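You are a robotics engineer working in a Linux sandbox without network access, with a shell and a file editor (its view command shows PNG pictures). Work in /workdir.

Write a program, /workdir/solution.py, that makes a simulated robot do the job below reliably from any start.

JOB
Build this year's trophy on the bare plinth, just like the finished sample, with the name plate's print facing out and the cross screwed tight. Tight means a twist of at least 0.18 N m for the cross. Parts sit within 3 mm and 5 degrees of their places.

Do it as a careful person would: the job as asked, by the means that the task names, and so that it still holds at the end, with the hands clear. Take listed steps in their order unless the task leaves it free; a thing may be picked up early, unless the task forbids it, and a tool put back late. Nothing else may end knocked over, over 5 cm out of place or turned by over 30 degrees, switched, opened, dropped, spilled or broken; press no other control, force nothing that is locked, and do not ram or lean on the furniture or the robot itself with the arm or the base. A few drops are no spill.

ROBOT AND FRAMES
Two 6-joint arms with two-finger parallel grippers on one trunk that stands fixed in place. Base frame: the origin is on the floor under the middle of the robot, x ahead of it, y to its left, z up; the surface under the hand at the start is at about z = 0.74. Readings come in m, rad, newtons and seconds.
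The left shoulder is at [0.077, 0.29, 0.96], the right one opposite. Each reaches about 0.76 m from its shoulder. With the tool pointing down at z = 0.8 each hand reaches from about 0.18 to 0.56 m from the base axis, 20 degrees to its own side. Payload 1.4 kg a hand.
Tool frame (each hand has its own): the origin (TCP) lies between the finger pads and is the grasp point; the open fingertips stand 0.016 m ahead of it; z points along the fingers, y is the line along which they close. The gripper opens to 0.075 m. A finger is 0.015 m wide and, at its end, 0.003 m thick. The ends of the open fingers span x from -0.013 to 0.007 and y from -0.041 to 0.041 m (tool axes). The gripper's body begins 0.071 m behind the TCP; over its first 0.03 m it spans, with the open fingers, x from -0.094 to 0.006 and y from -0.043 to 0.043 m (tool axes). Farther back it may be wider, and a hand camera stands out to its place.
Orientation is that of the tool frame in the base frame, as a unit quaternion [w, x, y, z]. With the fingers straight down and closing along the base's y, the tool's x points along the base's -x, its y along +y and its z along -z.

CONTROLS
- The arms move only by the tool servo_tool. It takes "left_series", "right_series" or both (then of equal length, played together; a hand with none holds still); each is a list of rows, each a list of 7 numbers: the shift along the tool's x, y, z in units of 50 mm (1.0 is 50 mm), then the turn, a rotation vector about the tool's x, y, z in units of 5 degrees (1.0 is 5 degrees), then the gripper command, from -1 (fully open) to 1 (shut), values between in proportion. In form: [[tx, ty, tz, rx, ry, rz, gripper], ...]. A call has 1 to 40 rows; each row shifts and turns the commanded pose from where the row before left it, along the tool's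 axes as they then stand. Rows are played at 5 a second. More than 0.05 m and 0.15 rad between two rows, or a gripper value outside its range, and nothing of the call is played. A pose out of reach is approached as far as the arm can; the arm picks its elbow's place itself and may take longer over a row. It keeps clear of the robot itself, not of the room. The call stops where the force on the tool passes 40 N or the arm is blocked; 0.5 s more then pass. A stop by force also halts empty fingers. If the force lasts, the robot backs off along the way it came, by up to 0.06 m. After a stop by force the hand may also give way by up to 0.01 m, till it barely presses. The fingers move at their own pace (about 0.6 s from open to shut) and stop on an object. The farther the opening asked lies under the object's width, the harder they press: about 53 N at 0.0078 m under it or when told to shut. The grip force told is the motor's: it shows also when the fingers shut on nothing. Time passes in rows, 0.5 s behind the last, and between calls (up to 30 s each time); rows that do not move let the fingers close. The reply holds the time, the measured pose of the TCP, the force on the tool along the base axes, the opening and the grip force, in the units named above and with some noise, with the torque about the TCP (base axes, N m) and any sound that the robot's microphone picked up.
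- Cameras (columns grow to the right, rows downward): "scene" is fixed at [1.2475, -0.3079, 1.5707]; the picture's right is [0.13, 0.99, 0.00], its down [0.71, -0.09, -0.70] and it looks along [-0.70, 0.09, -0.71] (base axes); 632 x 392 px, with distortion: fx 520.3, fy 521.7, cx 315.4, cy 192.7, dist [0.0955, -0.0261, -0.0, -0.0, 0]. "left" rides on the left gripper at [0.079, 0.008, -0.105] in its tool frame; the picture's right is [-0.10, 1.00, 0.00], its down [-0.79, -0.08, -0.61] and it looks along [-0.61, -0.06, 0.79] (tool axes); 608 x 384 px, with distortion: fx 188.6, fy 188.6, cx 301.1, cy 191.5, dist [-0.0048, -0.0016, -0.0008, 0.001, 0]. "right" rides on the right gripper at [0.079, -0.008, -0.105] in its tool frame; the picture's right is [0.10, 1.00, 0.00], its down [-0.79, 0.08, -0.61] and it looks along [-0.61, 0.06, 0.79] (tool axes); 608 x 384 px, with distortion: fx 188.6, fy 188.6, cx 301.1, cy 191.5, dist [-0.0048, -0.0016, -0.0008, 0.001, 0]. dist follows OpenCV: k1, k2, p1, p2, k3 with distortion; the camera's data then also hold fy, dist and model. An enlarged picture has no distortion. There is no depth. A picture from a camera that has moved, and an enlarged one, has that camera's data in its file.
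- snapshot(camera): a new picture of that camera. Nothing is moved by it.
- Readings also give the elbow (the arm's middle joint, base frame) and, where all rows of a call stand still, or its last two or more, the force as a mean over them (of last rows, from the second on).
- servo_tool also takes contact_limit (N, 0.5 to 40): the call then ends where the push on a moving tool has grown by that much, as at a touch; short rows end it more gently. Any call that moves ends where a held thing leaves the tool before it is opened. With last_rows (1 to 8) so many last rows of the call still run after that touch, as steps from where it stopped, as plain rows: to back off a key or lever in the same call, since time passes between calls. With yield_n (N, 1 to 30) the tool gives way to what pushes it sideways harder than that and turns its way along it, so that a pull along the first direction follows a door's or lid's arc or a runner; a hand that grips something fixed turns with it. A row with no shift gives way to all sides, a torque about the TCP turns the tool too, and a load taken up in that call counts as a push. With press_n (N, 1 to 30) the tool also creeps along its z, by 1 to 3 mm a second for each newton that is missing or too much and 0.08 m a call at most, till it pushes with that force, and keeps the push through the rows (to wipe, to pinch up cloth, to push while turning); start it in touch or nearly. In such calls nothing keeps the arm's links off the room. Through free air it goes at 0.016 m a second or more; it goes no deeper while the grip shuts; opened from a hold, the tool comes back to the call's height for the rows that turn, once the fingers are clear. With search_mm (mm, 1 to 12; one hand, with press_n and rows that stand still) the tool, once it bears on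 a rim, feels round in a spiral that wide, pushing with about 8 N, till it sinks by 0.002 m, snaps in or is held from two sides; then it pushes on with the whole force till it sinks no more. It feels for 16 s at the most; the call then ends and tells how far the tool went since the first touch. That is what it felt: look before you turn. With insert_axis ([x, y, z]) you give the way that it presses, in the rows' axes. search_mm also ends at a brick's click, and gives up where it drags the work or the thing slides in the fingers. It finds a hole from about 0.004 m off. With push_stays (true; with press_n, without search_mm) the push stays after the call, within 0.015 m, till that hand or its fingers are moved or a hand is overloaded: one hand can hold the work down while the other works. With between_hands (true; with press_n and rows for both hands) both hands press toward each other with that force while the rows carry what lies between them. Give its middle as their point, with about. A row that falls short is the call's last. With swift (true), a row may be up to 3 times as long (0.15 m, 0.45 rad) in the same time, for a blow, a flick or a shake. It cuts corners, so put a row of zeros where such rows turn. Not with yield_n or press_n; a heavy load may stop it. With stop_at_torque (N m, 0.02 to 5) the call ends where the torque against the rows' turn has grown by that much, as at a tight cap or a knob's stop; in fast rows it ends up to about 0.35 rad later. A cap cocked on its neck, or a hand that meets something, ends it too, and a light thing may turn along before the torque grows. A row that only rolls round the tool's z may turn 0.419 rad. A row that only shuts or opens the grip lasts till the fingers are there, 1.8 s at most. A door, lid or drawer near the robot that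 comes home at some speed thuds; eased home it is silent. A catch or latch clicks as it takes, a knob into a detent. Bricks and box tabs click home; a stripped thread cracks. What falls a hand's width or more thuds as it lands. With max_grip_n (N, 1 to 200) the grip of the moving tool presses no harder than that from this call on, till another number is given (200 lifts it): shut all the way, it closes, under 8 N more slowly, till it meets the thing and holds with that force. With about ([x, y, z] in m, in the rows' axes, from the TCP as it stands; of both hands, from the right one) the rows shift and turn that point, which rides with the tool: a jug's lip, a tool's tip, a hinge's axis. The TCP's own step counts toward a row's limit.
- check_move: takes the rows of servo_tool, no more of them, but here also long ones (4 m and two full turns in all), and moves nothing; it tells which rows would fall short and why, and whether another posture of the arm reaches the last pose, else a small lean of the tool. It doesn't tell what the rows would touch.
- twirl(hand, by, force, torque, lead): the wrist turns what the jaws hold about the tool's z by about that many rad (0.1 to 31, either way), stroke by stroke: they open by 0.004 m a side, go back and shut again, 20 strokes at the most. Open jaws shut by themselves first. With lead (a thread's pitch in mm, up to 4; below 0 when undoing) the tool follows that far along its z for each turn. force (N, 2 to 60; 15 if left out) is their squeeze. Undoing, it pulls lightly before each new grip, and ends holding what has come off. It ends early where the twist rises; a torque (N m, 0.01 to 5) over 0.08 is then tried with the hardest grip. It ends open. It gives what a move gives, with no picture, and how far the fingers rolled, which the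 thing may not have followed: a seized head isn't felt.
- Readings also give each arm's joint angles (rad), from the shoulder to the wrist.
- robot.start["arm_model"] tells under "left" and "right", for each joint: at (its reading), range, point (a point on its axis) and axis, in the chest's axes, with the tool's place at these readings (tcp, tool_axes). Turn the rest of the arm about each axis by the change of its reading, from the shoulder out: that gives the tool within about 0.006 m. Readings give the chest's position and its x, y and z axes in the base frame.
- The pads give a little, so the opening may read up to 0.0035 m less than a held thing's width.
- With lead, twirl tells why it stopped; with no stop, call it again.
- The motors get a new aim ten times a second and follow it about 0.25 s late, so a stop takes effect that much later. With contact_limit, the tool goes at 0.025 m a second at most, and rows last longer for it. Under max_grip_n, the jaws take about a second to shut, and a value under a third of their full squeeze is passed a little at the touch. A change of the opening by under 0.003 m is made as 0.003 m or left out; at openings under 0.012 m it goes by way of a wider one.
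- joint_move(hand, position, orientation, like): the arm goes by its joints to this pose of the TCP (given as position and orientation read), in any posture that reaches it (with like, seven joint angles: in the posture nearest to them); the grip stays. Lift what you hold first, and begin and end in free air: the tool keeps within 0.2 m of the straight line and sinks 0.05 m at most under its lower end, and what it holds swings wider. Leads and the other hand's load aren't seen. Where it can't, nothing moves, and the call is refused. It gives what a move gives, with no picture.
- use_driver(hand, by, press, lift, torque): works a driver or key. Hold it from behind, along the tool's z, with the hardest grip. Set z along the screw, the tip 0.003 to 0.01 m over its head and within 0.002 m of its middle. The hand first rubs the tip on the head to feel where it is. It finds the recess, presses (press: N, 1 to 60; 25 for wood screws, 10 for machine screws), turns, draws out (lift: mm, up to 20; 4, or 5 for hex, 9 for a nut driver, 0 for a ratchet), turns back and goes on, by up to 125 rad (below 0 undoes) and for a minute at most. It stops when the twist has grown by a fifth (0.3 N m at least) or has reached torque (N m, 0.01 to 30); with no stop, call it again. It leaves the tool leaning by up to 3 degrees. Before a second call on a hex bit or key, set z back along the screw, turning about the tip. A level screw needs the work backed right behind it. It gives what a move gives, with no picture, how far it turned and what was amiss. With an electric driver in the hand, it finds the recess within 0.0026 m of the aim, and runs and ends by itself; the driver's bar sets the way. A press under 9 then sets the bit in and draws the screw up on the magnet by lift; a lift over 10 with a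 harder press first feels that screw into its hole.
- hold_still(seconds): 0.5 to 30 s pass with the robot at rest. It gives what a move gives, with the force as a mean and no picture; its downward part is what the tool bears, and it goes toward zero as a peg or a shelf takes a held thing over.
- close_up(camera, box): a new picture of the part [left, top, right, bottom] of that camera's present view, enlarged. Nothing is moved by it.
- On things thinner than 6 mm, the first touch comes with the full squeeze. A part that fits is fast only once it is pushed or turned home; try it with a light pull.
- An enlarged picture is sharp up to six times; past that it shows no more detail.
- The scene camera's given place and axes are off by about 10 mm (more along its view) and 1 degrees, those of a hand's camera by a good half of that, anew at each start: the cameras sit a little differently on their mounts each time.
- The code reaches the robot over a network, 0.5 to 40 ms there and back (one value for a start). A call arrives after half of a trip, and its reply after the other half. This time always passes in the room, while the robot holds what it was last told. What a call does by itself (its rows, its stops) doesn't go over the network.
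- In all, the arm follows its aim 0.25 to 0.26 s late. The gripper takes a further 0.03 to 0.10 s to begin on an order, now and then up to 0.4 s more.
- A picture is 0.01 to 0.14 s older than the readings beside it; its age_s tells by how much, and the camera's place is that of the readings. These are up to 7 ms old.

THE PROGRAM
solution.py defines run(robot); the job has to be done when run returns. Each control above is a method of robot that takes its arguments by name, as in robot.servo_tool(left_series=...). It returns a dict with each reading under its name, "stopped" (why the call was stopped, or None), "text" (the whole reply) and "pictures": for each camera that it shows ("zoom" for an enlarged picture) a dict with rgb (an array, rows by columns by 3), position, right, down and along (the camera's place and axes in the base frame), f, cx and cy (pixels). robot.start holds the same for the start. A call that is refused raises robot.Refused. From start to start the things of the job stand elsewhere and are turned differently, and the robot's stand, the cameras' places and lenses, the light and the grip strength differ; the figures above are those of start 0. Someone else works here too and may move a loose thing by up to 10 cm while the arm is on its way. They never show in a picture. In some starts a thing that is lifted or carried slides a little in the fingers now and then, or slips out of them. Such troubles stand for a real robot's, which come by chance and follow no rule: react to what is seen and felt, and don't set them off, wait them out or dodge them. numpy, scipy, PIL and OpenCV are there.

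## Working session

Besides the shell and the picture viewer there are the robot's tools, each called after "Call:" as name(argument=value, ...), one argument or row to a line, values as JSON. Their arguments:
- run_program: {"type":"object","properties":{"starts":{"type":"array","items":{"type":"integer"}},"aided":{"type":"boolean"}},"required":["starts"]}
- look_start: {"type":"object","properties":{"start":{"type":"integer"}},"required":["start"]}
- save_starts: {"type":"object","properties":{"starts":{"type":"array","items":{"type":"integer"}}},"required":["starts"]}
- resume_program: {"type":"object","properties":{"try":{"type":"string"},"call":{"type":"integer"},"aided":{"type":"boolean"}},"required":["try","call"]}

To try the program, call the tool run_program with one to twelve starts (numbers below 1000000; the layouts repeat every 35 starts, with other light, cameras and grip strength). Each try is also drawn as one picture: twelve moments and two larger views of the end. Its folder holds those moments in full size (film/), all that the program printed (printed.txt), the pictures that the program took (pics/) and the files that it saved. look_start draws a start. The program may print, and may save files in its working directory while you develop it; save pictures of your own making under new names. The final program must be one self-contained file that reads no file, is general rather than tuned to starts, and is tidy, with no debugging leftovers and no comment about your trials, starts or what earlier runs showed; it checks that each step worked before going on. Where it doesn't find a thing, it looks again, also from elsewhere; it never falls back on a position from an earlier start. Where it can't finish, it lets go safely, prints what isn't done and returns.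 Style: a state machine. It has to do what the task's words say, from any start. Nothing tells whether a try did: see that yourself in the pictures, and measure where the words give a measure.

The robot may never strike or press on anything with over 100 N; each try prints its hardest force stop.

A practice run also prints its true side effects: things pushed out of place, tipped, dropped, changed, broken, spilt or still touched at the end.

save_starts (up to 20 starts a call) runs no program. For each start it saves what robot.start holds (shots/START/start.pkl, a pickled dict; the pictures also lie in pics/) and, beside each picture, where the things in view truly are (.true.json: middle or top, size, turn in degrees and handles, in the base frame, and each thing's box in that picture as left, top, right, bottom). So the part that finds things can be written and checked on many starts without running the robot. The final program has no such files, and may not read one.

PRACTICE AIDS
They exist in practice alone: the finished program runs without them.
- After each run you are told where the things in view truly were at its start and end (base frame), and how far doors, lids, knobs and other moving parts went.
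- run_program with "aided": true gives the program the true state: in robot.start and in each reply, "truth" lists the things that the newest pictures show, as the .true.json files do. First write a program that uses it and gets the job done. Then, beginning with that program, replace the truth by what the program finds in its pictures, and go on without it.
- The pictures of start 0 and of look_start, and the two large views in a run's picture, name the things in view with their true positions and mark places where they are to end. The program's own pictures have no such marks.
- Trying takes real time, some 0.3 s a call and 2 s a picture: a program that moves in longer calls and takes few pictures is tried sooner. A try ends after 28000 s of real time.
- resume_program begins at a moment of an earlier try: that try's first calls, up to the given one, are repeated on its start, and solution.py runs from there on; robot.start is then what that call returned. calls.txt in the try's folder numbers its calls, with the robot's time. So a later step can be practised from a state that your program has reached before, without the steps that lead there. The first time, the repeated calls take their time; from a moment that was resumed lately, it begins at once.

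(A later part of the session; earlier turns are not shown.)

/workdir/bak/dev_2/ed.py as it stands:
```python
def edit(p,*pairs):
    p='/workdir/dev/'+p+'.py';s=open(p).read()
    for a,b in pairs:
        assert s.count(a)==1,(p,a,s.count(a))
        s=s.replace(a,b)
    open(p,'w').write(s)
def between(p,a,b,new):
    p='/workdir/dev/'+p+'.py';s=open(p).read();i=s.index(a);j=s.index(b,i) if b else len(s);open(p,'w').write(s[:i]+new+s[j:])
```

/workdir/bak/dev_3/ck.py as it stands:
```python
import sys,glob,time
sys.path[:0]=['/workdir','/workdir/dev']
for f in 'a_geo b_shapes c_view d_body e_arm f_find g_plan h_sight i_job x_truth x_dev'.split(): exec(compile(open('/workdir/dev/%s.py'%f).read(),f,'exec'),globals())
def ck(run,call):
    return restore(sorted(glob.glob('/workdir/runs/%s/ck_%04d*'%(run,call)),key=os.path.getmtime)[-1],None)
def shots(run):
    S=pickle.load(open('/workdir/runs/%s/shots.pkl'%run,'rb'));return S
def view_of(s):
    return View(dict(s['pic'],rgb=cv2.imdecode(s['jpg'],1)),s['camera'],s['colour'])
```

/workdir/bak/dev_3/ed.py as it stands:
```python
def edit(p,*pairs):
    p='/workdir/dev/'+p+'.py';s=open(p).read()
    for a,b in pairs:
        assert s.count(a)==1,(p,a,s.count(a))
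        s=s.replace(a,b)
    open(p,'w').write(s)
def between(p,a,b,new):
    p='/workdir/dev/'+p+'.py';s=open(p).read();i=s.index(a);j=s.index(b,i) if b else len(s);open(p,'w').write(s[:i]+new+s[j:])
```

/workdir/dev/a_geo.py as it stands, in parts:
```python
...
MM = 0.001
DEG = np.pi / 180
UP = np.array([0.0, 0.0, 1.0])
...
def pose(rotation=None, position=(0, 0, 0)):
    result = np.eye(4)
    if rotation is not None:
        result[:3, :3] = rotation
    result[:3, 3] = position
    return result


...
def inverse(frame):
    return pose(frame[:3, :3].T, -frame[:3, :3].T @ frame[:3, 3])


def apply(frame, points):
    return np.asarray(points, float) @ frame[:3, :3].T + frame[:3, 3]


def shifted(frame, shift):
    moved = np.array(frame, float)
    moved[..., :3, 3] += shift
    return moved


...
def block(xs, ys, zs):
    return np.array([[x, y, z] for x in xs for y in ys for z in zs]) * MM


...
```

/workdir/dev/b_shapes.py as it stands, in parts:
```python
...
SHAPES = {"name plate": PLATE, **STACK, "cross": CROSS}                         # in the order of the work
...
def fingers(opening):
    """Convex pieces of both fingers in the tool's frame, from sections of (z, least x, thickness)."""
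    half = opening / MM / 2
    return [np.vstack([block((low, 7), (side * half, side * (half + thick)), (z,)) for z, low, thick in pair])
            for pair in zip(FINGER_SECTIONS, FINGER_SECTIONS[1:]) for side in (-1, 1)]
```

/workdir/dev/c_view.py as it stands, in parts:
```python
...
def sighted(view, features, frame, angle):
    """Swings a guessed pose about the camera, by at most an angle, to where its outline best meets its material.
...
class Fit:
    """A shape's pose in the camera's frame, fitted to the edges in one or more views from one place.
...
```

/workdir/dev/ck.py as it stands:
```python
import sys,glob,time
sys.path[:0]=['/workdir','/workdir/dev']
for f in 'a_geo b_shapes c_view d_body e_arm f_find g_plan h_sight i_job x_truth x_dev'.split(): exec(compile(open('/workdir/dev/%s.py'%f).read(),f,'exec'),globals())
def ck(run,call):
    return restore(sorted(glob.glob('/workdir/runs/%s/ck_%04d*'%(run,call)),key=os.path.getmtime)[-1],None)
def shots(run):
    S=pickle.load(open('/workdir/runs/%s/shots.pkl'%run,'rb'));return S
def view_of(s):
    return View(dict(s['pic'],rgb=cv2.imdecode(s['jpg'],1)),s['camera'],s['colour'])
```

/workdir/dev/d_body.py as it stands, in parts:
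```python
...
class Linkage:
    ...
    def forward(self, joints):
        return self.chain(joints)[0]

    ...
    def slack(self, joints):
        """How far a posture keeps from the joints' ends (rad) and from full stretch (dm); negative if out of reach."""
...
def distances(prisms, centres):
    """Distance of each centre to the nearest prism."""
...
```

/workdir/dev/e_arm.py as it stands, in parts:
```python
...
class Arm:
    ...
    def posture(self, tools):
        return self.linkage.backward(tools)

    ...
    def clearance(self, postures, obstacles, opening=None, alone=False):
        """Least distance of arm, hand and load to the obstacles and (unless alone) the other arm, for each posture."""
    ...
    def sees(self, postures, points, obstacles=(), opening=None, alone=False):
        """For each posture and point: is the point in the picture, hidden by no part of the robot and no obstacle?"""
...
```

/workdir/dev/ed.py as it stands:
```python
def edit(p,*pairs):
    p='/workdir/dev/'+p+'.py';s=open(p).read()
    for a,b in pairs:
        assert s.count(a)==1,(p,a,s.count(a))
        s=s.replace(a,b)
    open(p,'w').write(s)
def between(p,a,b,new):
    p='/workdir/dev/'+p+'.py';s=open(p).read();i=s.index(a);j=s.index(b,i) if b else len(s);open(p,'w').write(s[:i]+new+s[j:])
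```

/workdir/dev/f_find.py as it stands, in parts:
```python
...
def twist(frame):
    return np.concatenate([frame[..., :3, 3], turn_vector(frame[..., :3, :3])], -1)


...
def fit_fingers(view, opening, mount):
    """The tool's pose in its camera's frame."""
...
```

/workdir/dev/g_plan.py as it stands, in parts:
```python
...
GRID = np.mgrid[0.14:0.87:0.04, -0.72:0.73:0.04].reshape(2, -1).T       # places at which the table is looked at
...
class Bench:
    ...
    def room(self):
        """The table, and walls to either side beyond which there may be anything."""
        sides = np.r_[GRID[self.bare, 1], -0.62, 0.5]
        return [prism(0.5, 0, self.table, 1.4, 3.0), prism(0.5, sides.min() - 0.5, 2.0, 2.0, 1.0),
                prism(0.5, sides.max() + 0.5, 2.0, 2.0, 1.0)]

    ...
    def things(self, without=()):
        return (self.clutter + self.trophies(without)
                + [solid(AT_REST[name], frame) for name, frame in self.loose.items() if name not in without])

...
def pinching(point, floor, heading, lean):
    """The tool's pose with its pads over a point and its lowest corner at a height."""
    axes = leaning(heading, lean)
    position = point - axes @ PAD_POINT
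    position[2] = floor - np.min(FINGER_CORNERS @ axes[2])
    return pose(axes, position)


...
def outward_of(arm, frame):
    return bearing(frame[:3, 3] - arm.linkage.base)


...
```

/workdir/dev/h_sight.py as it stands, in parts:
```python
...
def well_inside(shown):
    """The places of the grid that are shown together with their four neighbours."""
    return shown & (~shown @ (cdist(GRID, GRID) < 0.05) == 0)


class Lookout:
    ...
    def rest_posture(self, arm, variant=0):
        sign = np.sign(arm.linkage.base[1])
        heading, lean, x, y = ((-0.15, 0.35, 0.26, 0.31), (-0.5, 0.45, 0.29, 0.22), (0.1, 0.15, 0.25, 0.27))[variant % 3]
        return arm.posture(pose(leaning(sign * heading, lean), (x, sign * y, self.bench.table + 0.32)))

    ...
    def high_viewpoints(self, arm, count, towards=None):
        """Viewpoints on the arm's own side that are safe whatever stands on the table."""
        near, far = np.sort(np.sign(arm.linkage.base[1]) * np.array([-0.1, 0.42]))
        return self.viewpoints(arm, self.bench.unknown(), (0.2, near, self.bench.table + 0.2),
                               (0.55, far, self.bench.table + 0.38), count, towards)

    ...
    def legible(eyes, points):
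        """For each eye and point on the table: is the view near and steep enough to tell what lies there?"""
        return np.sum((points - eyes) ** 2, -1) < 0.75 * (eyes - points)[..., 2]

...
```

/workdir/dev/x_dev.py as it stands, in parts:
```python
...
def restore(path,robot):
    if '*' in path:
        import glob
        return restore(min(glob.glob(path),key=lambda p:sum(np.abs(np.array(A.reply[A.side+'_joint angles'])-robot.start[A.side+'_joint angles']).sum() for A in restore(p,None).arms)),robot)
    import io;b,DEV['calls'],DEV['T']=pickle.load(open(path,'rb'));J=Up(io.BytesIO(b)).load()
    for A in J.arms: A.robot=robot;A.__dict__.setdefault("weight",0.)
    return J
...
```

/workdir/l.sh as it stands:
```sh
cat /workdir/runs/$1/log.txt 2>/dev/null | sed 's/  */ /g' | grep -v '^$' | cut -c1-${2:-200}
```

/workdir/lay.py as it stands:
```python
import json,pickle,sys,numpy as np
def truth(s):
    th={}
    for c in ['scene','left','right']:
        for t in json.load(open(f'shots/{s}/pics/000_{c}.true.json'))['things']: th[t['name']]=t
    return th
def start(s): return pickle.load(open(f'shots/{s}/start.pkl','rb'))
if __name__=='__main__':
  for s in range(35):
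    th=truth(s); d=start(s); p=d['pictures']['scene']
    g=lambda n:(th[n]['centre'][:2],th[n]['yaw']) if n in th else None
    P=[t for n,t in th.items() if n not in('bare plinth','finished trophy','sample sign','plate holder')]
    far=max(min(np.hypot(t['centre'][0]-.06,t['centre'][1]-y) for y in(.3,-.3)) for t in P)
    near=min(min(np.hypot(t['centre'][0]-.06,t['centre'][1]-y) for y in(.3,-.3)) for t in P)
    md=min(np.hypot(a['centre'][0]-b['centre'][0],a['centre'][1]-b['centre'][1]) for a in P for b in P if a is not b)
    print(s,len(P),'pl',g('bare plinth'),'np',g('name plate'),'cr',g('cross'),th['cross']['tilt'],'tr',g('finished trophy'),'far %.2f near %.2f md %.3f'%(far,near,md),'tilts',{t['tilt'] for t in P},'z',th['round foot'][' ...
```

View /workdir/v/a.png

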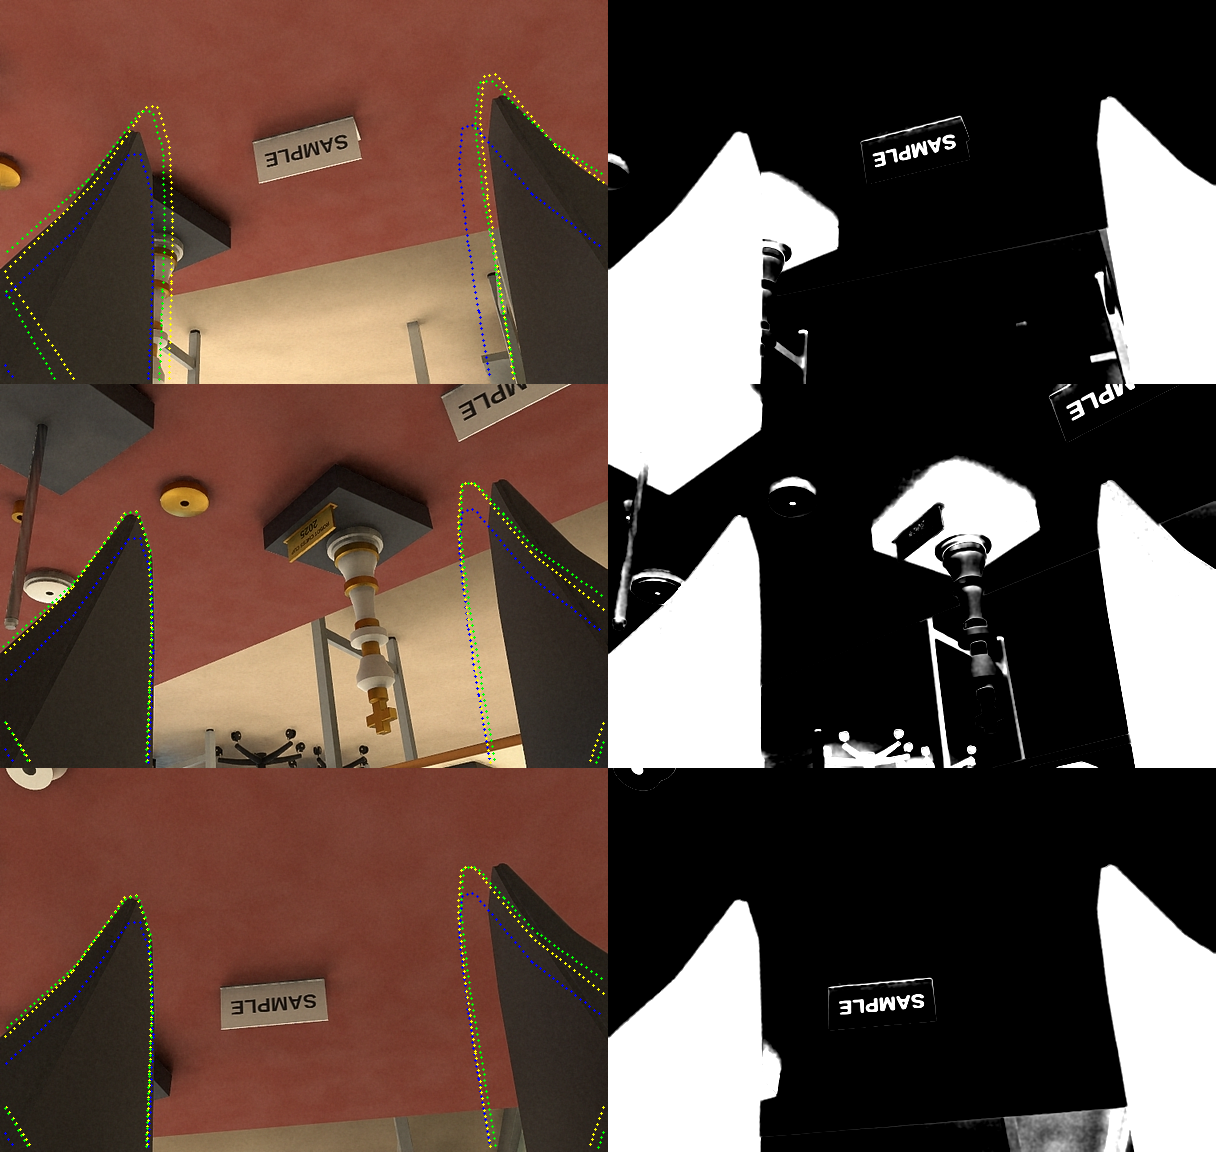

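```bash
cd /workdir && python3 - <<'EOF'
import sys;sys.path.insert(0,'dev')
from ed import *
between('f_find','def fit_fingers','def front_of_plinth','''def fit_fingers(view, opening, mount):
    """The tool's pose in its camera's frame, tried from several distances."""
    pieces, fits = fingers(opening)[:6], []
    for nearer in np.arange(-18, 19, 6) * MM:
        guess = shifted(inverse(mount), (0, 0, -nearer))
        _, frame = sighted(view, [(pieces, "dark")], guess, 0.2)
        roots = apply(frame, block((-90, 15), (-80, 80), (-22, -60)))
        fits.append(Fit([(view, pieces, "dark", [roots])], pose(guess[:3, :3], frame[:3, 3]), [0.01] * 6))
    return max(fits, key=lambda fit: fit.support - 0.1 * fit.error)


''')
EOF
cat > dev/t52.py <<'EOF'
from ck import *
for r in sorted(glob.glob('runs/04[0-2]*')):
    try: S=shots(r[5:])
    except Exception: continue
    seen=set()
    for s in S[:4]:
        if s['call']>14 or s['pic']['f']<300 or (s['side'] in seen and '14' not in r) : continue
        seen.add(s['side'])
        v=view_of(s);m=s['mount'];t=time.time()
        f=fit_fingers(v,s['w'],m)
        print(r[5:],s['side'],'%.2f %.2f'%(f.support,f.error),twist(inverse(m)@inverse(f.frame))/MM,'%.1f s'%(time.time()-t))
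EOF
OMP_NUM_THREADS=1 python3 dev/t52.py;  sh l.sh 042_start7 200 | grep -v -E '^[0-9]+\[[0-9]+\] (settle|sight|measure|plinth)' | tail -n +120 | grep -v -E 'survey .* 6 $' | head -60
```

```text
042_start10 left 0.97 0.13 [-5.2   0.02  0.37  4.42  1.36  2.43] 0.1 s
042_start10 right 0.98 0.21 [ 2.35  1.3   8.59  2.06  1.8  -0.51] 0.1 s
042_start11 left 0.97 0.18 [  1.3   -3.65 -10.66   2.2    1.3   -4.64] 0.1 s
042_start11 right 0.96 0.25 [-0.22  2.09  3.71  2.95  2.66  8.97] 0.1 s
042_start14 left 0.96 0.22 [-2.61  4.26 12.07 -0.61 -3.03  4.7 ] 0.1 s
042_start14 left 0.96 0.17 [-2.69  4.58 12.11  1.75 -2.46  4.85] 0.1 s
042_start14 left 0.98 0.24 [-2.63  4.51 12.09  1.39 -2.89  4.67] 0.1 s
042_start2 left 0.89 0.33 [-6.36  0.31 -0.12  8.27 -2.02  0.24] 0.1 s
042_start2 right 0.97 0.22 [ 3.28  2.94 -4.44  1.92 -4.39 -3.59] 0.1 s
042_start5 left 0.99 0.23 [-1.    0.36 -0.11 -0.91  1.46 -3.75] 0.1 s
042_start5 right 0.97 0.16 [ 0.96 -5.17 -6.24  0.29 -3.07 -1.43] 0.1 s
042_start50 left 0.97 0.16 [ 1.67 -0.74 -1.22 -0.38  1.65  2.49] 0.1 s
042_start50 right 0.93 0.26 [ 1.09  0.08  0.29 -2.32 -0.56 -3.86] 0.1 s
042_start52 left 0.97 0.41 [-2.02 -1.93  0.78  0.77 -5.04 -0.69] 0.1 s
042_start52 right 0.95 0.37 [-1.   -2.84  2.07  2.93  0.3  -4.43] 0.1 s
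042_start6 left 0.97 0.35 [-4.26 -0.2  -0.23  4.33  5.21 11.52] 0.1 s
042_start6 right 0.85 0.36 [-0.38 -3.22  9.06  2.99  5.23  8.35] 0.1 s
042_start7 left 0.98 0.19 [-0.5  -2.25  8.04 10.57 -1.59  1.1 ] 0.1 s
042_start7 right 0.98 0.28 [ 1.39 -1.57 -2.1  -0.02  2.69  7.04] 0.1 s
042_start8 left 0.99 0.23 [ 5.45 -2.41 -9.58  5.46  1.75 -1.97] 0.1 s
042_start8 right 0.96 0.24 [ 1.41 -0.95  0.37 -0.71 -1.11  1.25] 0.1 s
485[147] TROUBLE the stem was not found
485[147] == RECOVER stem
 truth [([0.738, -0.108, 0.757], 58.0, 0)]
491[147] == CHOOSE stem
550[162] clutter [0.76 0.29 0.83 0.04 0.06 0.04 0. ]
550[162] survey left [0.42 0.32 1.1 ] 14.65 6 [[0.7542534450786496, 0.30200821532984246]]
550[162] TROUBLE the stem was not found
550[162] == RECOVER stem
 truth [([0.738, -0.108, 0.757], 58.0, 0), ([0.52, -0.01, 0.84], -90.0, 0)]
554[162] == CHOOSE stem
628[178] survey right [ 0.37 -0.3 1.14] 15.02 6 [[0.41725625375680825, -0.6193147498940889], [0.5254236276411118, -0.6173795733389861]]
628[178] TROUBLE the stem was not found
628[178] == RECOVER stem
 truth [([0.738, -0.108, 0.757], 58.0, 0)]
632[178] == CHOOSE stem
653[183] identify [('stem', 0.98), ('collar', 0.27)]
653[183] survey right [ 0.45 -0.23 1.08] 148.58 7 
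653[183] == PICK stem
653[183] TROUBLE no hand can get at the stem
653[183] == RECOVER stem
 truth [([0.738, -0.108, 0.757], 58.0, 0), ([0.52, -0.01, 0.84], -90.0, 0)]
657[183] == CHOOSE stem
680[188] clutter [0.76 0.31 0.83 0.04 0.07 0.03 0. ]
680[188] survey left [0.42 0.19 1.08] 64.00 6 [[0.7527304611666358, 0.29558411638952353]]
700[194] clutter [0.76 0.3 0.82 0.04 0.06 0.03 0. ]
700[194] survey left [0.41 0.29 1.1 ] 23.10 6 [[0.7533831868173384, 0.2937898105494262]]
723[199] TROUBLE the stem was not found
723[199] == RECOVER stem
 truth [([0.738, -0.108, 0.757], 58.0, 0)]
729[199] == CHOOSE stem
772[208] clutter [0.76 0.3 0.82 0.04 0.06 0.04 0. ]
772[208] survey left [0.42 0.29 1.1 ] 25.45 6 [[0.7538343657940101, 0.2890504462990021]]
796[214] TROUBLE the stem was not found
796[214] == RECOVER stem
```

```bash
cd /workdir && cat dev/t28.py | head -40; ls runs/042_start7/ck_06*; cat > dev/t53.py <<'EOF'
from ck import *
import lay
rows=[]
for s in range(35):
    T=lay.truth(s)
    for n,t in T.items():
        if n in SHAPES:
            x,y,z=t['centre'];rows.append((min(np.hypot(x-.06,y-.3),np.hypot(x-.06,y+.3)),s,n,x,y))
rows.sort(reverse=True)
for r in rows[:16]: print('%.3f'%r[0],r[1:])
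for r in rows[-6:]: print('%.3f'%r[0],r[1:])
J=restore(glob.glob('runs/042_start7/ck_0653_PICK*')[0],None)
f=J.bench.loose['stem'];print(f[:3,3],J.arms[1].linkage.base)
A=J.arms[1]
for lean in range(21,80,6):
    t=pinching(f[:3,3],f[2,3]+.023,outward_of(A,f),lean*DEG)
    q=A.posture(np.array([t,shifted(t,.045*UP)]));print(lean,A.linkage.slack(q),A.clearance(q,J.bench.things(['stem']),.04,True),A.clearance(q,J.bench.room()[:1],.04,True))
EOF
OMP_NUM_THREADS=1 python3 dev/t53.py
```

```text
from util import *
import lay
def note(*a,**k): pass
load(globals(),'a_geo','b_shapes','c_view','d_body','e_arm','f_find','g_plan','x_truth')
class R: pass
for s in map(int,sys.argv[1:]) if sys.argv[1:] else range(35):
    T=lay.truth(s)
    if 'bare plinth' not in T: T['bare plinth']=dict(centre=[.57,-.01 if s==9 else -.11,.84],yaw=-90)
    r=R();r.start=lay.start(s);arms=[Arm(r,x) for x in('left','right')];arms[0].other,arms[1].other=arms[::-1];B=Bench();fill(B,T,True);out=[]
    t0=time.time()
    for n in SHAPES:
        F=B.loose[n]
        for k in range(3):
            g=plan_grasps(arms,B,n,F)
            if not g: out.append(n[:7]+':NONE');break
            g=g[0];t=F@inverse(g.hold);out.append('%s%s%.0f'%('' if g.direct else '*',g.arm.side[0],lean_of(t)/DEG)+('(%.0f)'%(g.cost%20) if g.cost%20>5 else ''))
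            if g.direct: break
            g.arm.opening=g.opening-.016
            try: F=plan_relay(g.arm,B,n,g.hold,F);out.append('->(%.2f %.2f)'%tuple(F[:2,3]))
            except Trouble as e: out.append(str(e));break
        if n=='name plate': B.loose['holder']=B.loose[n]
        del B.loose[n];B.built.append(n)
    c=B.plinth@goal_on_plinth('cross')
    try:
        A,l,hs=plan_strokes(arms,B,c);h=hs[0];A.opening=.026;out.append('| %s%.0f %.0f'%(A.side[0],l/DEG,(h-outward_of(A,c))/DEG))
        t=plan_hold_down(A.other,B,A.posture(np.array([turning_grip(c,h,l) for h in hs[::5]])));out.append('hold %.0f %.0f %s'%(lean_of(t)/DEG,(heading_of(t)-outward_of(A.other,c))/DEG,np.round(apply(inverse(B.plinth)@t,PAD_POINT)[:2]/MM)))
    except Trouble as e: out.append(str(e))
    print(s,' '.join(out),'%.1fs'%(time.time()-t0))
runs/042_start7/ck_0628_RECOVER_stem.pkl
runs/042_start7/ck_0632_CHOOSE_stem.pkl
runs/042_start7/ck_0653_PICK_stem.pkl
runs/042_start7/ck_0653_RECOVER_stem.pkl
runs/042_start7/ck_0657_CHOOSE_stem.pkl
0.705 (7, 'stem', 0.738, -0.108)
0.683 (0, 'neck', 0.677, 0.006)
0.662 (33, 'neck', 0.681, -0.072)
0.659 (9, 'neck', 0.718, -0.257)
0.659 (16, 'neck', 0.698, -0.134)
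0.652 (2, 'stem', 0.68, -0.097)
0.646 (0, 'large ring', 0.664, 0.072)
0.645 (27, 'neck', 0.7, -0.219)
0.645 (25, 'neck', 0.684, -0.138)
0.644 (7, 'name plate', 0.703, -0.273)
0.642 (29, 'name plate', 0.7, -0.354)
0.638 (29, 'crown', 0.643, -0.04)
0.634 (20, 'neck', 0.64, -0.044)
0.626 (18, 'stem', 0.684, -0.254)
0.624 (31, 'medium ring', 0.608, -0.002)
0.624 (22, 'collar', 0.634, -0.056)
0.198 (26, 'stem', 0.258, -0.3)
0.197 (25, 'collar', 0.251, 0.348)
0.196 (28, 'cross', 0.25, -0.25)
0.166 (27, 'cone', 0.222, 0.263)
0.163 (14, 'stem', 0.215, -0.251)
0.156 (17, 'stem', 0.212, -0.336)
[ 0.75 -0.09  0.74] [ 0.06 -0.3   0.92]
21 [-1. -1.] [nan nan] [nan nan]
27 [-1. -1.] [nan nan] [nan nan]
33 [-1. -1.] [nan nan] [nan nan]
39 [-1. -1.] [nan nan] [nan nan]
45 [-1. -1.] [nan nan] [nan nan]
51 [-1. -1.] [nan nan] [nan nan]
57 [-1. -1.] [nan nan] [nan nan]
63 [0.15 0.16] [0.02 0.04] [-0.    0.04]
69 [0.28 0.31] [0.02 0.03] [-0.02  0.03]
75 [0.37 0.43] [0.02 0.02] [-0.04  0.01]
```

```bash
cd /workdir && cat > dev/t53.py <<'EOF'
from ck import *
J=restore(glob.glob('runs/042_start7/ck_0653_PICK*')[0],None)
A=J.arms[1];B=J.bench;L=J.lookout
A.linkage.stand=np.eye(4)
for floor in (2.5,5,8,10,18,23,28):
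    out=[]
    for lean in range(45,70,2):
        rs=np.arange(.6,.76,.002)
        T=np.array([pinching(np.array([.06+r,-.3,.74]),B.table+floor*MM,0,lean*DEG) for r in rs]);q=A.posture(T);sl=A.linkage.slack(q)
        h=A.clearance(q[:1],B.room()[:1],.04,True)[0]
        if h>0: out.append('%d:%.0f/%.0f(%.0f)'%(lean,rs[sl>.07].max()/MM,rs[sl>.02].max()/MM,h/MM))
    print(floor,out[-5:])
for arm in J.arms: arm.links=L.rest_posture(arm)-arm.offsets
cov=np.zeros(len(GRID))
for arm in J.arms:
    P=L.high_viewpoints(arm,1200);print(len(P));P=P[:200]
    eyes=(arm.linkage.forward(P)@arm.mount)[:,None,:3,3]
    cov+=well_inside(L.legible(eyes,B.grid)&arm.sees(P,B.grid,alone=True)).sum(0)
print(cov.reshape(19,-1)[::-1,::-1][:,2:-2].astype(int))
EOF
OMP_NUM_THREADS=1 python3 dev/t53.py
```

```text
2.5 ['45:670/676(3)', '47:678/684(3)', '49:686/690(3)', '51:692/696(3)', '53:698/704(3)']
5 ['47:678/684(6)', '49:686/690(6)', '51:692/698(6)', '53:698/704(6)', '55:704/710(2)']
8 ['47:678/684(9)', '49:686/690(9)', '51:692/698(9)', '53:698/704(9)', '55:704/710(5)']
10 ['49:686/690(11)', '51:692/698(11)', '53:698/704(11)', '55:706/710(7)', '57:712/716(1)']
18 ['51:692/698(19)', '53:698/704(19)', '55:706/710(15)', '57:712/716(9)', '59:718/722(4)']
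23 ['53:698/704(24)', '55:706/710(20)', '57:712/716(14)', '59:718/722(9)', '61:722/728(3)']
28 ['55:706/710(25)', '57:712/716(19)', '59:718/722(14)', '61:724/728(8)', '63:728/734(2)']
171
173
[[  0   0   0   0   0   0   0   0   0   0   0   0   0   0   0   0   0   0   0   0   0   0   0   0   0   0   0   0   0   0   0   0   0]
 [  0   0   0   0   0   0   0   0   0   0   0   0   0   0   0   0   0   0   0   0   0   0   0   0   0   0   0   0   0   0   0   0   0]
 [  0   0   0   0   0   0   0   0   0   0   0   0   0   0   0   0   0   0   0   0   0   0   0   0   0   0   0   0   0   0   0   0   0]
 [  0   0   0   0   0   0   0   0   0   1   2   2   2   1   0   0   0   0   0   0   0   0   1   0   0   0   0   0   0   0   0   0   0]
 [  0   0   0   0   1   2   2   3   4   4   4   4   4   4   2   1   1   0   0   1   2   3   3   4   6   3   2   2   1   1   0   0   0]
 [  0   0   1   1   2   3   5   6   5   5   6   6   6   3   2   0   0   0   1   3   7  10  11  10  10  11  10   8   4   2   1   1   0]
 [  0   1   2   4   6  11  14  14  16  16  16  11  11   8   7   5   4   5   8  12  15  18  19  18  17  17  13  10   8   3   1   0   0]
 [  1   1   3   8  11  17  18  21  24  25  24  23  20  17  16  16  13  13  18  19  23  24  24  25  24  19  17  14  12  11   5   1   0]
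 [  1   3   7  14  20  22  26  27  27  31  30  28  32  28  30  34  33  36  43  36  29  27  25  26  25  22  21  21  18  14   9   3   1]
 [  1   4   7  12  22  28  31  35  38  44  43  42  41  51  55  64  69  71  75  69  56  48  44  36  32  30  29  23  18  15  13   5   1]
 [  0   5   8  20  24  35  42  48  52  56  61  65  76  88  94  95 106 109 105  98  88  75  62  54  52  39  34  28  24  21  13   7   0]
 [  4   8  20  28  35  49  51  57  60  62  75  93 107 111 123 119 133 130 125 126 113  99  76  56  53  49  40  34  30  22  16   9   3]
 [  3  14  21  30  44  50  52  48  54  62  81  92  98 115 131 136 138 136 126 122 119  92  79  53  46  42  38  33  29  25  17  10   3]
 [  4   7  19  28  36  43  46  46  46  51  71  81  97 112 121 129 135 123 126 109 105  85  68  53  42  35  34  30  27  23  22  11   5]
 [  5  11  20  27  31  31  33  34  35  45  61  73  82 101 104 119 115 110 103  96  87  67  56  41  29  24  26  27  25  22  19  11   3]
 [  5  11  18  25  24  22  21  21  23  28  41  57  75  86  84  95  92  88  90  84  75  59  45  32  20  17  15  17  20  20  15  14   3]
 [  7  13  14   9   4   2   3   3   6  10  22  29  40  51  51  53  50  49  49  43  38  31  23  12   3   0   2   2   4  11  14  12   3]
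 [  4   8   8   4   0   0   0   0   0   1   3   5   4   7   9   9  14  14  16  13  14  12   8   1   0   0   0   0   0   3  10  11   4]
 [  3   7   6   1   0   0   0   0   0   1   3   2   4   5   8  10  13  14  14  13  12   9   7   1   0   0   0   0   0   1   8  10   4]]
```

```bash
cd /workdir && for s in 2 5 6 7 8 10 11 50 52; do echo "--- $s"; sh l.sh 042_start$s 150 | grep -B4 -E 'TROUBLE.*(did not go|collar or)' | grep -v -E 'settle|^--' ; done
```

```text
--- 2
493[144] measure collar 0.67 0.91 [-0.5 0.3 -0. -2.8 -5.4 0.7]
493[144] watch 217 2.78 [ 0.21 0.2 -0.09] -43.43
496[145] plinth 1.00 [ 0.11 0.59 0.59 -2.45 -2.6 -3.54]
500[147] 0.81 0.95 [ -1. -0. -0. -9. -14. 0.] 0.45 0.92 [ 1. -4. 1. -12. -18. 0.] 
500[147] TROUBLE the collar or the rod was not found in the right picture
511[149] measure collar 0.74 0.93 [ 0.4 -0.1 0.2 22.4 21.4 -2.8]
511[149] watch 197 2.82 [ 0.12 0.25 -0.08] -31.97
514[150] plinth 1.00 [-0.92 -0.48 -0.28 -2.45 0.65 -2.9 ]
518[152] 0.80 0.95 [ -1. 0. -0. -19. -23. 0.] 0.44 0.95 [ 3. -1. 0. 9. -4. -1.] 
518[152] TROUBLE the collar or the rod was not found in the right picture
529[154] measure collar 0.62 0.89 [-0.3 0.2 0.2 14.4 26.5 -2.3]
529[154] watch 232 2.87 [ 0.25 0.2 -0.11] -54.89
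532[155] plinth 0.99 [-0.06 -1.42 1.47 -2.01 -0.91 -3.91]
536[157] 0.82 0.95 [ -1. 1. 0. -5. -17. 0.] 0.32 0.92 [-4. 3. 2. 2. -6. -0.] 
536[157] TROUBLE the collar or the rod was not found in the right picture
585[170] sight [3.2 1.1] 17.60 tilt [-0.8 -0.4] 0.72 0.97 [-0. -0. -0. 0. -3. 0.] 0.80 0.94 [-3. 4. 1. 15. 3. 1.] 
591[172] sight [0.8 0.4] 6.59 tilt [-1. -0.5] 0.60 0.95 [-0. -0. 0. -5. -0. 0.] 0.78 0.96 [-3. 4. 0. 15. -7. -0.] 
595[174] sight [0.5 0.3] -0.25 tilt [-0.3 -0.2] 0.69 0.98 [-0. 0. 0. -0. 2. -0.] 0.81 0.96 [-3. 4. 0. 21. -5. -1.] 
595[174] TROUBLE the collar did not go on the rod
756[229] sight [ 1.2 -0.5] 5.66 tilt [-0.3 0.7] 0.95 0.90 [ 0. -0. 0. -2. 2. 4.] 0.81 0.67 [ -1. 2. -5. 22. -4. -10.] 
760[231] sight [0. 0.6] 5.62 tilt [0.2 0.8] 0.98 0.86 [-0. -0. 0. -1. -0. 1.] 0.79 0.75 [-1. 2. -5. 30. -7. 7.] 
764[233] sight [-0.6 0.7] -0.71 tilt [-0.6 0.2] 0.89 0.80 [-0. 0. -0. 3. 6. 0.] 0.76 0.88 [-1. 2. -6. 10. -8. -6.] 
764[233] TROUBLE the cross did not go on the rod
785[240] sight [-0.5 0.5] 6.40 tilt [0.6 0.8] 0.99 0.67 [ 0. -1. 0. -5. -0. 0.] 0.85 0.94 [ 2. 2. -5. 17. 5. 15.] 
789[242] sight [0.2 0.5] 5.26 tilt [-0.6 -0.3] 0.96 0.96 [-0. 0. -0. -1. -1. -0.] 0.88 0.95 [ 3. 2. -5. 15. 2. 10.] 
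793[244] sight [-0.8 0.3] -0.75 tilt [-0.4 0.2] 0.95 0.98 [-0. -1. 0. -2. 6. -1.] 0.74 0.97 [ 0. 3. -6. 15. 1. -3.] 
793[244] TROUBLE the cross did not go on the rod
--- 5
716[225] sight [-0.4 0.8] 5.29 tilt [-0.7 0.3] 0.95 0.82 [ 0. -0. 0. -4. -0. 4.] 0.93 0.96 [ 1. 0. -6. 14. -11. 5.] 
720[227] sight [0.3 0.3] 5.90 tilt [-0.5 0.2] 0.98 0.80 [ 0. 0. -0. 0. -0. -1.] 0.97 0.92 [ 0. 0. -5. 12. -7. 9.] 
724[229] sight [-0.9 0.3] 0.22 tilt [-0.6 0.5] 0.87 0.82 [-0. -0. 0. -4. 8. -0.] 0.98 0.95 [-0. 1. -5. 14. -3. 4.] 
724[229] TROUBLE the cross did not go on the rod
742[234] sight [0.8 0.3] 13.32 tilt [ 0. -0.5] 1.00 0.67 [-0. -1. 0. -3. 0. -0.] 0.86 0.94 [ -2. -0. -4. -9. -2. -16.] 
745[236] sight [-0.3 0.1] 5.67 tilt [-0.2 -0.3] 0.96 0.86 [ 0. -0. 0. -2. -0. -1.] 0.81 0.88 [ 0. 0. -5. -2. -3. -13.] 
749[238] sight [-0.7 0.4] -0.55 tilt [-0.2 0.6] 0.90 0.91 [ -0. -0. 0. -10. 11. -1.] 0.87 0.90 [ 0. 0. -4. 13. 0. 15.] 
749[238] TROUBLE the cross did not go on the rod
--- 6
451[151] sight [ 5.1 -4.6] 18.07 tilt [-0.8 1.3] 0.84 0.97 [-1. 0. 0. -4. 1. 1.] 0.78 0.90 [ 5. -2. 0. -13. -15. -1.] 
458[153] sight [ 0.7 -0.3] 5.94 tilt [0.6 0.1] 0.74 0.96 [ 0. -0. -0. 4. 5. 0.] 0.74 0.87 [ 4. -4. 0. -13. -13. -1.] 
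462[155] sight [ 0.5 -0.2] -0.47 tilt [ 1.2 -0.7] 0.67 0.99 [-0. 0. 0. 3. 3. 1.] 0.73 0.87 [ 4. -4. 1. -8. -15. -1.] 
462[155] TROUBLE the collar did not go on the rod
473[157] measure collar 0.76 0.84 [ 0.4 -0.3 -0.2 -12.8 -26.5 1.4]
473[157] watch 182 2.87 [ 0.15 0.26 -0.1 ] -33.09
476[158] plinth 0.95 [-0.06 -0.54 0.02 -0.39 1.12 -6.61]
480[160] 0.75 0.86 [-0. -0. -0. 1. 8. -0.] 0.46 0.85 [ 2. -3. 1. -1. -18. -0.] 
480[160] TROUBLE the collar or the rod was not found in the right picture
491[162] measure collar 0.72 0.94 [-0.2 -0.1 0.2 2.9 26.9 0.6]
491[162] watch 229 2.75 [ 0.23 0.18 -0.11] -56.01
494[163] plinth 0.98 [ 0.24 -0.48 0.41 0.47 -0.95 -4.78]
498[165] 0.89 0.97 [ -1. 0. 0. -10. -16. 0.] 0.18 0.84 [-0. 0. 0. -2. 0. -0.] 
498[165] TROUBLE the collar or the rod was not found in the right picture
586[192] sight [0.2 0.9] 4.81 tilt [ 0.3 -0.8] 0.92 0.73 [-0. -0. -0. -1. -0. -2.] 0.89 0.85 [-3. 1. 1. 1. -1. 0.] 
592[194] sight [0.7 0.5] 6.17 tilt [-0.1 -0.4] 0.91 0.77 [-0. 0. 0. 2. -0. -2.] 0.90 0.84 [-3. 1. 1. 1. -0. -0.] 
596[196] sight [0.5 0.4] -0.62 tilt [0.5 0. ] 0.90 0.73 [-0. -0. 0. 3. -1. -3.] 0.76 0.91 [-2. 1. 1. -1. -4. -0.] 
596[196] TROUBLE the neck did not go on the rod
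755[238] sight [3.7 0.5] 14.02 tilt [0.1 0.7] 1.00 0.80 [-0. -1. 1. -4. 2. 5.] 0.90 0.67 [ -2. 0. -3. 17. -1. -16.] 
759[240] sight [-0.1 0.7] 7.21 tilt [-1.3 -1.3] 0.97 0.88 [ 0. -0. 0. -7. -2. 4.] 0.98 1.00 [-2. 0. -3. -3. -2. 5.] 
763[242] sight [-0.3 0.3] -0.27 tilt [-0.9 -1. ] 0.95 0.89 [ 0. -0. 0. 1. 4. 4.] 0.94 0.82 [ -2. 1. -3. -4. 4. -11.] 
763[242] TROUBLE the cross did not go on the rod
--- 7
218[74] sight [2.6 2.4] 17.09 tilt [-0.1 -0.3] 0.83 0.87 [ 0. -0. 0. -1. -1. -1.] 0.87 0.88 [-3. 3. -2. -6. 7. 0.] 
223[76] sight [0.3 0.4] 6.94 tilt [-0.2 -0.2] 0.79 0.88 [ 0. 0. -0. 1. 0. 3.] 0.97 0.96 [-3. 3. -0. -5. 5. -2.] 
227[78] sight [0.6 0.6] 0.16 tilt [0. 0.] 0.89 0.88 [-0. -0. 0. -1. 0. -3.] 0.96 0.94 [-3. 3. -1. -5. 2. -2.] 
227[78] TROUBLE the round foot did not go on the rod
--- 8
--- 10
583[171] sight [ 2.2 -2.8] 17.77 tilt [-1.7 1.4] 0.88 0.95 [ -1. 0. -0. -8. -20. -0.] 0.80 0.91 [ 2. -5. 0. -10. -11. 1.] 
589[173] sight [ 0.9 -0.1] 6.23 tilt [-0.5 0.1] 0.66 0.97 [ 0. 0. -0. 1. -5. 0.] 0.80 0.83 [ 2. -5. 0. -13. -8. 1.] 
593[175] sight [ 0.6 -0.1] -0.69 tilt [-1. 0.1] 0.68 0.99 [-1. -0. 0. 4. 7. -1.] 0.80 0.93 [ 3. -6. -0. -5. -39. 0.] 
593[175] TROUBLE the collar did not go on the rod
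--- 11
614[197] sight [-0.3 -0.7] 14.98 tilt [0.2 0.5] 1.00 0.91 [-0. -1. 0. -3. 0. 5.] 0.88 0.67 [ 1. 3. -2. 10. 2. 1.] 
618[199] sight [-0.2 0.3] 5.30 tilt [-0.5 -0.8] 0.96 0.85 [ 0. -0. 0. -2. 2. 6.] 0.93 0.94 [-0. 4. -4. 4. -2. 4.] 
622[201] sight [-0.6 0.3] 0.23 tilt [-0.3 0.1] 0.94 0.88 [-0. -1. 0. -0. 9. 2.] 0.93 0.97 [ 1. 4. -3. 13. 1. 10.] 
622[201] TROUBLE the cross did not go on the rod
640[206] sight [ 0.8 -1.3] 13.14 tilt [0.4 0.4] 1.00 0.62 [-0. -1. 0. -3. 0. 9.] 0.86 1.00 [-1. 3. -3. 7. -1. 1.] 
645[208] sight [-0.4 0.3] 5.89 tilt [ 0.1 -0.1] 1.00 0.88 [ 0. -0. 0. -1. 1. 7.] 0.90 0.94 [ 1. 3. -3. 11. -1. 1.] 
649[210] sight [-0.5 0.5] -0.51 tilt [0.1 0.6] 1.00 0.84 [-0. -0. -0. -7. 9. -1.] 0.84 0.95 [ 1. 3. -4. 18. 1. 7.] 
649[210] TROUBLE the cross did not go on the rod
--- 50
177[62] sight [2.9 5.2] 21.51 tilt [-0.1 -0.3] 0.88 0.81 [ 0. -0. 0. 1. 13. -2.] 0.95 1.00 [ 3. 2. 3. -3. -5. 2.] 
190[64] sight [0.3 0.9] 6.85 tilt [-0.8 -0.3] 0.90 0.91 [-0. 0. -0. 2. -3. -1.] 0.98 0.99 [ 3. 3. 2. -5. -4. -2.] 
194[66] sight [0.3 0.6] -1.41 tilt [-0.1 0.3] 0.87 0.97 [ 0. 0. 0. 2. 3. -2.] 0.91 1.00 [ 3. 3. 2. -6. -6. -3.] 
194[66] TROUBLE the round foot did not go on the rod
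--- 52
476[163] measure collar 0.76 0.97 [ 0.4 1.2 0.8 -38.7 -31.1 -0.1]
476[163] watch 199 2.88 [ 0.21 0.21 -0.06] -44.96
479[164] plinth 0.99 [-0.28 0.41 -0.54 -2.86 -0.48 -1.04]
483[166] 0.75 0.96 [ -0. 0. -0. -21. -4. 0.] 0.34 0.94 [ 1. -0. -0. 2. 1. -0.] 
483[166] TROUBLE the collar or the rod was not found in the right picture
```

```bash
cd /workdir && cat > dev/t54.py <<'EOF'
import re,glob,sys,numpy as np
for r in sorted(glob.glob('runs/%s_*'%sys.argv[1])):
    L=[re.sub(' +',' ',l) for l in open(r+'/log.txt')];name=None;S=[];out=[]
    for l in L:
        m=re.search(r'== (\w+) (.*)',l)
        if m: name=m[2];S=[]
        m=re.search(r'sight \[ ?(\S+) (\S+) ?\] (\S+) tilt \[ ?(\S+) (\S+) ?\]',l)
        if m:
            S.append([float(x) for x in m.groups()])
            if S[-1][2]<2 and len(S)>1: out.append('%s (%.1f %.1f %.1f)>(%.1f %.1f) h%.1f%s'%(name[:6],*S[-2][:3],*S[-1][:3],' XXX' if S[-1][2]>(-1 if name=='cross' else -3) else ''))
    print(r[5:]);print('   '+'\n   '.join(' | '.join(out[i:i+4]) for i in range(0,len(out),4)))
EOF
python3 dev/t54.py 042
```

```text
042_start10
   round  (0.4 0.3 4.9)>(0.1 -0.1) h-6.7 | large  (0.4 -0.5 4.4)>(-0.0 -0.7) h-7.0 | cone (0.6 -0.0 6.2)>(0.1 0.3) h-6.0 | medium (0.7 0.3 4.3)>(0.3 -0.1) h-9.1
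   stem (-0.3 -0.2 4.3)>(-0.3 -0.4) h-9.2 | small  (0.3 -0.3 6.5)>(-0.4 0.1) h-10.6 | collar (0.9 -0.1 6.2)>(0.6 -0.1) h-0.7 XXX | collar (0.3 -0.3 7.0)>(-0.2 0.2) h-6.6
   neck (0.6 0.0 5.0)>(0.1 -0.5) h-11.2 | crown (0.3 0.2 3.7)>(-0.2 -0.1) h-8.2 | cross (0.6 -0.2 5.8)>(0.2 -0.5) h-2.8
042_start11
   round  (0.2 0.5 6.3)>(0.1 0.4) h-8.4 | large  (-0.3 0.3 5.1)>(-0.5 0.4) h-7.3 | cone (-0.0 0.1 6.0)>(-0.3 0.4) h-6.2 | medium (-0.2 0.1 5.5)>(-0.7 -0.3) h-6.4
   stem (-0.0 -0.0 6.6)>(-0.4 -0.4) h-6.3 | small  (0.3 0.3 7.2)>(-0.2 0.7) h-6.1 | collar (-0.1 0.7 5.9)>(-0.5 0.2) h-9.3 | neck (0.3 0.3 5.8)>(-0.5 -0.3) h-9.1
   crown (-0.0 0.0 6.8)>(-0.4 0.4) h-7.7 | cross (-0.2 0.3 5.3)>(-0.6 0.3) h0.2 XXX | cross (-0.4 0.3 5.9)>(-0.5 0.5) h-0.5 XXX | cross (-0.1 0.3 5.5)>(-0.3 0.6) h-1.1
042_start14
   
042_start2
   round  (-0.2 -0.1 7.6)>(-0.5 -0.2) h-5.0 | large  (0.4 -0.0 4.8)>(-0.1 0.5) h-7.0 | cone (0.1 -0.0 3.9)>(-0.2 0.5) h-6.5 | medium (0.1 0.2 6.0)>(-0.6 -0.1) h-8.0
   stem (-0.0 0.7 5.9)>(-0.4 0.4) h-6.0 | small  (-0.0 0.3 2.9)>(-0.3 0.6) h-7.1 | collar (0.8 0.4 6.6)>(0.5 0.3) h-0.2 XXX | collar (0.3 -0.3 5.9)>(-0.1 -0.5) h-7.4
   neck (-0.1 0.2 6.8)>(-0.6 -0.1) h-8.2 | crown (-0.5 -0.2 5.1)>(-0.7 -0.0) h-5.3 | cross (0.0 0.6 5.6)>(-0.6 0.7) h-0.7 XXX | cross (0.2 0.5 5.3)>(-0.8 0.3) h-0.8 XXX
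   cross (-0.4 -0.1 6.8)>(-0.3 0.6) h-1.1
042_start5
   round  (0.0 -0.1 5.0)>(-0.1 0.1) h-5.0 | large  (0.4 0.1 6.7)>(0.0 -0.3) h-7.3 | cone (0.6 -0.5 4.7)>(0.2 -0.1) h-9.3 | medium (0.1 0.2 5.9)>(-0.4 0.6) h-8.5
   stem (0.2 0.0 4.2)>(-0.2 -0.2) h-9.8 | small  (-0.3 -0.6 4.8)>(-0.2 -0.5) h-6.7 | collar (-0.3 0.1 4.7)>(-0.6 0.1) h-7.8 | neck (0.1 0.4 6.6)>(-0.3 0.2) h-8.3
   crown (0.1 0.1 5.8)>(0.0 0.0) h-6.1 | cross (0.3 0.3 5.9)>(-0.9 0.3) h0.2 XXX | cross (-0.3 0.1 5.7)>(-0.7 0.4) h-0.6 XXX | cross (0.4 0.0 4.0)>(-0.6 0.3) h-2.2
042_start50
   round  (0.3 0.9 6.8)>(0.3 0.6) h-1.4 XXX | round  (0.1 0.3 5.9)>(-0.1 0.2) h-6.6 | large  (-0.1 0.3 5.1)>(-0.4 -0.2) h-7.6 | cone (0.4 -0.5 5.2)>(0.1 -0.2) h-7.5
   medium (-0.0 -0.3 4.6)>(-0.5 -0.4) h-8.0 | stem (0.5 0.4 6.3)>(0.1 -0.2) h-10.3 | small  (0.2 -0.1 5.2)>(-0.4 -0.5) h-9.3 | collar (0.2 -0.5 5.2)>(-0.2 0.0) h-8.7
   neck (0.8 0.1 4.9)>(0.2 -0.6) h-10.6 | crown (-0.1 -0.4 5.3)>(-0.6 -0.0) h-6.8 | cross (-0.4 -0.1 5.2)>(-0.3 0.3) h-1.6
042_start52
   round  (0.0 -0.0 5.5)>(-0.4 -0.4) h-7.3 | large  (-0.4 0.1 4.9)>(-0.7 0.3) h-8.8 | cone (0.1 -0.2 5.4)>(-0.3 0.0) h-8.8 | medium (0.6 0.0 7.0)>(0.4 -0.4) h-9.4
   stem (0.2 0.2 6.6)>(-0.2 -0.3) h-7.8 | small  (0.2 0.1 5.4)>(-0.4 -0.5) h-9.1 | collar (-0.1 -0.2 5.0)>(-0.6 0.2) h-7.0 | neck (-0.2 0.1 4.4)>(-0.5 0.3) h-6.5
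   crown (-0.4 -0.5 7.2)>(-0.6 -0.3) h-7.4 | cross (-0.0 0.2 6.0)>(-0.1 0.1) h-1.6
042_start6
   round  (0.2 0.1 5.6)>(0.1 0.0) h-5.6 | large  (0.4 0.1 5.3)>(-0.3 -0.4) h-7.5 | cone (0.4 -0.2 5.9)>(0.3 0.2) h-7.2 | medium (-0.4 -0.1 4.8)>(-0.5 -0.2) h-7.8
   stem (-0.1 0.1 5.2)>(-0.4 -0.4) h-6.7 | small  (0.2 -0.0 6.1)>(-0.2 0.4) h-8.1 | collar (0.7 -0.3 5.9)>(0.5 -0.2) h-0.5 XXX | collar (0.4 0.3 6.3)>(-0.1 0.6) h-6.6
   neck (0.7 0.5 6.2)>(0.5 0.4) h-0.6 XXX | neck (0.5 -0.1 5.7)>(-0.1 -0.3) h-7.3 | crown (-0.2 -0.0 7.3)>(-0.1 0.1) h-5.8 | cross (-0.1 0.7 7.2)>(-0.3 0.3) h-0.3 XXX
   cross (0.6 0.2 6.0)>(-0.3 0.4) h-1.3
042_start7
   round  (0.3 0.4 6.9)>(0.6 0.6) h0.2 XXX | round  (0.4 -0.4 6.4)>(0.2 -0.4) h-5.3 | large  (-0.2 -0.0 5.0)>(-0.4 0.1) h-8.1 | cone (0.1 -0.7 4.3)>(-0.2 -0.4) h-5.2
   medium (0.6 0.1 4.9)>(0.1 0.5) h-9.3
042_start8
   round  (0.2 -0.6 5.8)>(-0.1 -0.4) h-7.0 | large  (0.6 -0.2 6.6)>(0.1 0.1) h-7.0 | cone (0.3 -0.6 5.9)>(-0.0 -0.3) h-7.0 | medium (0.1 0.1 6.5)>(-0.3 -0.4) h-8.3
   stem (-0.1 0.1 6.0)>(-0.3 -0.4) h-7.0 | small  (0.7 -0.4 6.1)>(0.2 -0.1) h-6.9 | collar (0.0 -0.2 5.8)>(-0.2 -0.4) h-5.0 | neck (0.2 -0.4 5.7)>(-0.3 -0.2) h-6.5
   crown (-0.4 -0.5 6.2)>(-0.8 -0.2) h-5.3 | cross (0.1 0.3 5.2)>(-0.0 0.0) h-1.6
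```

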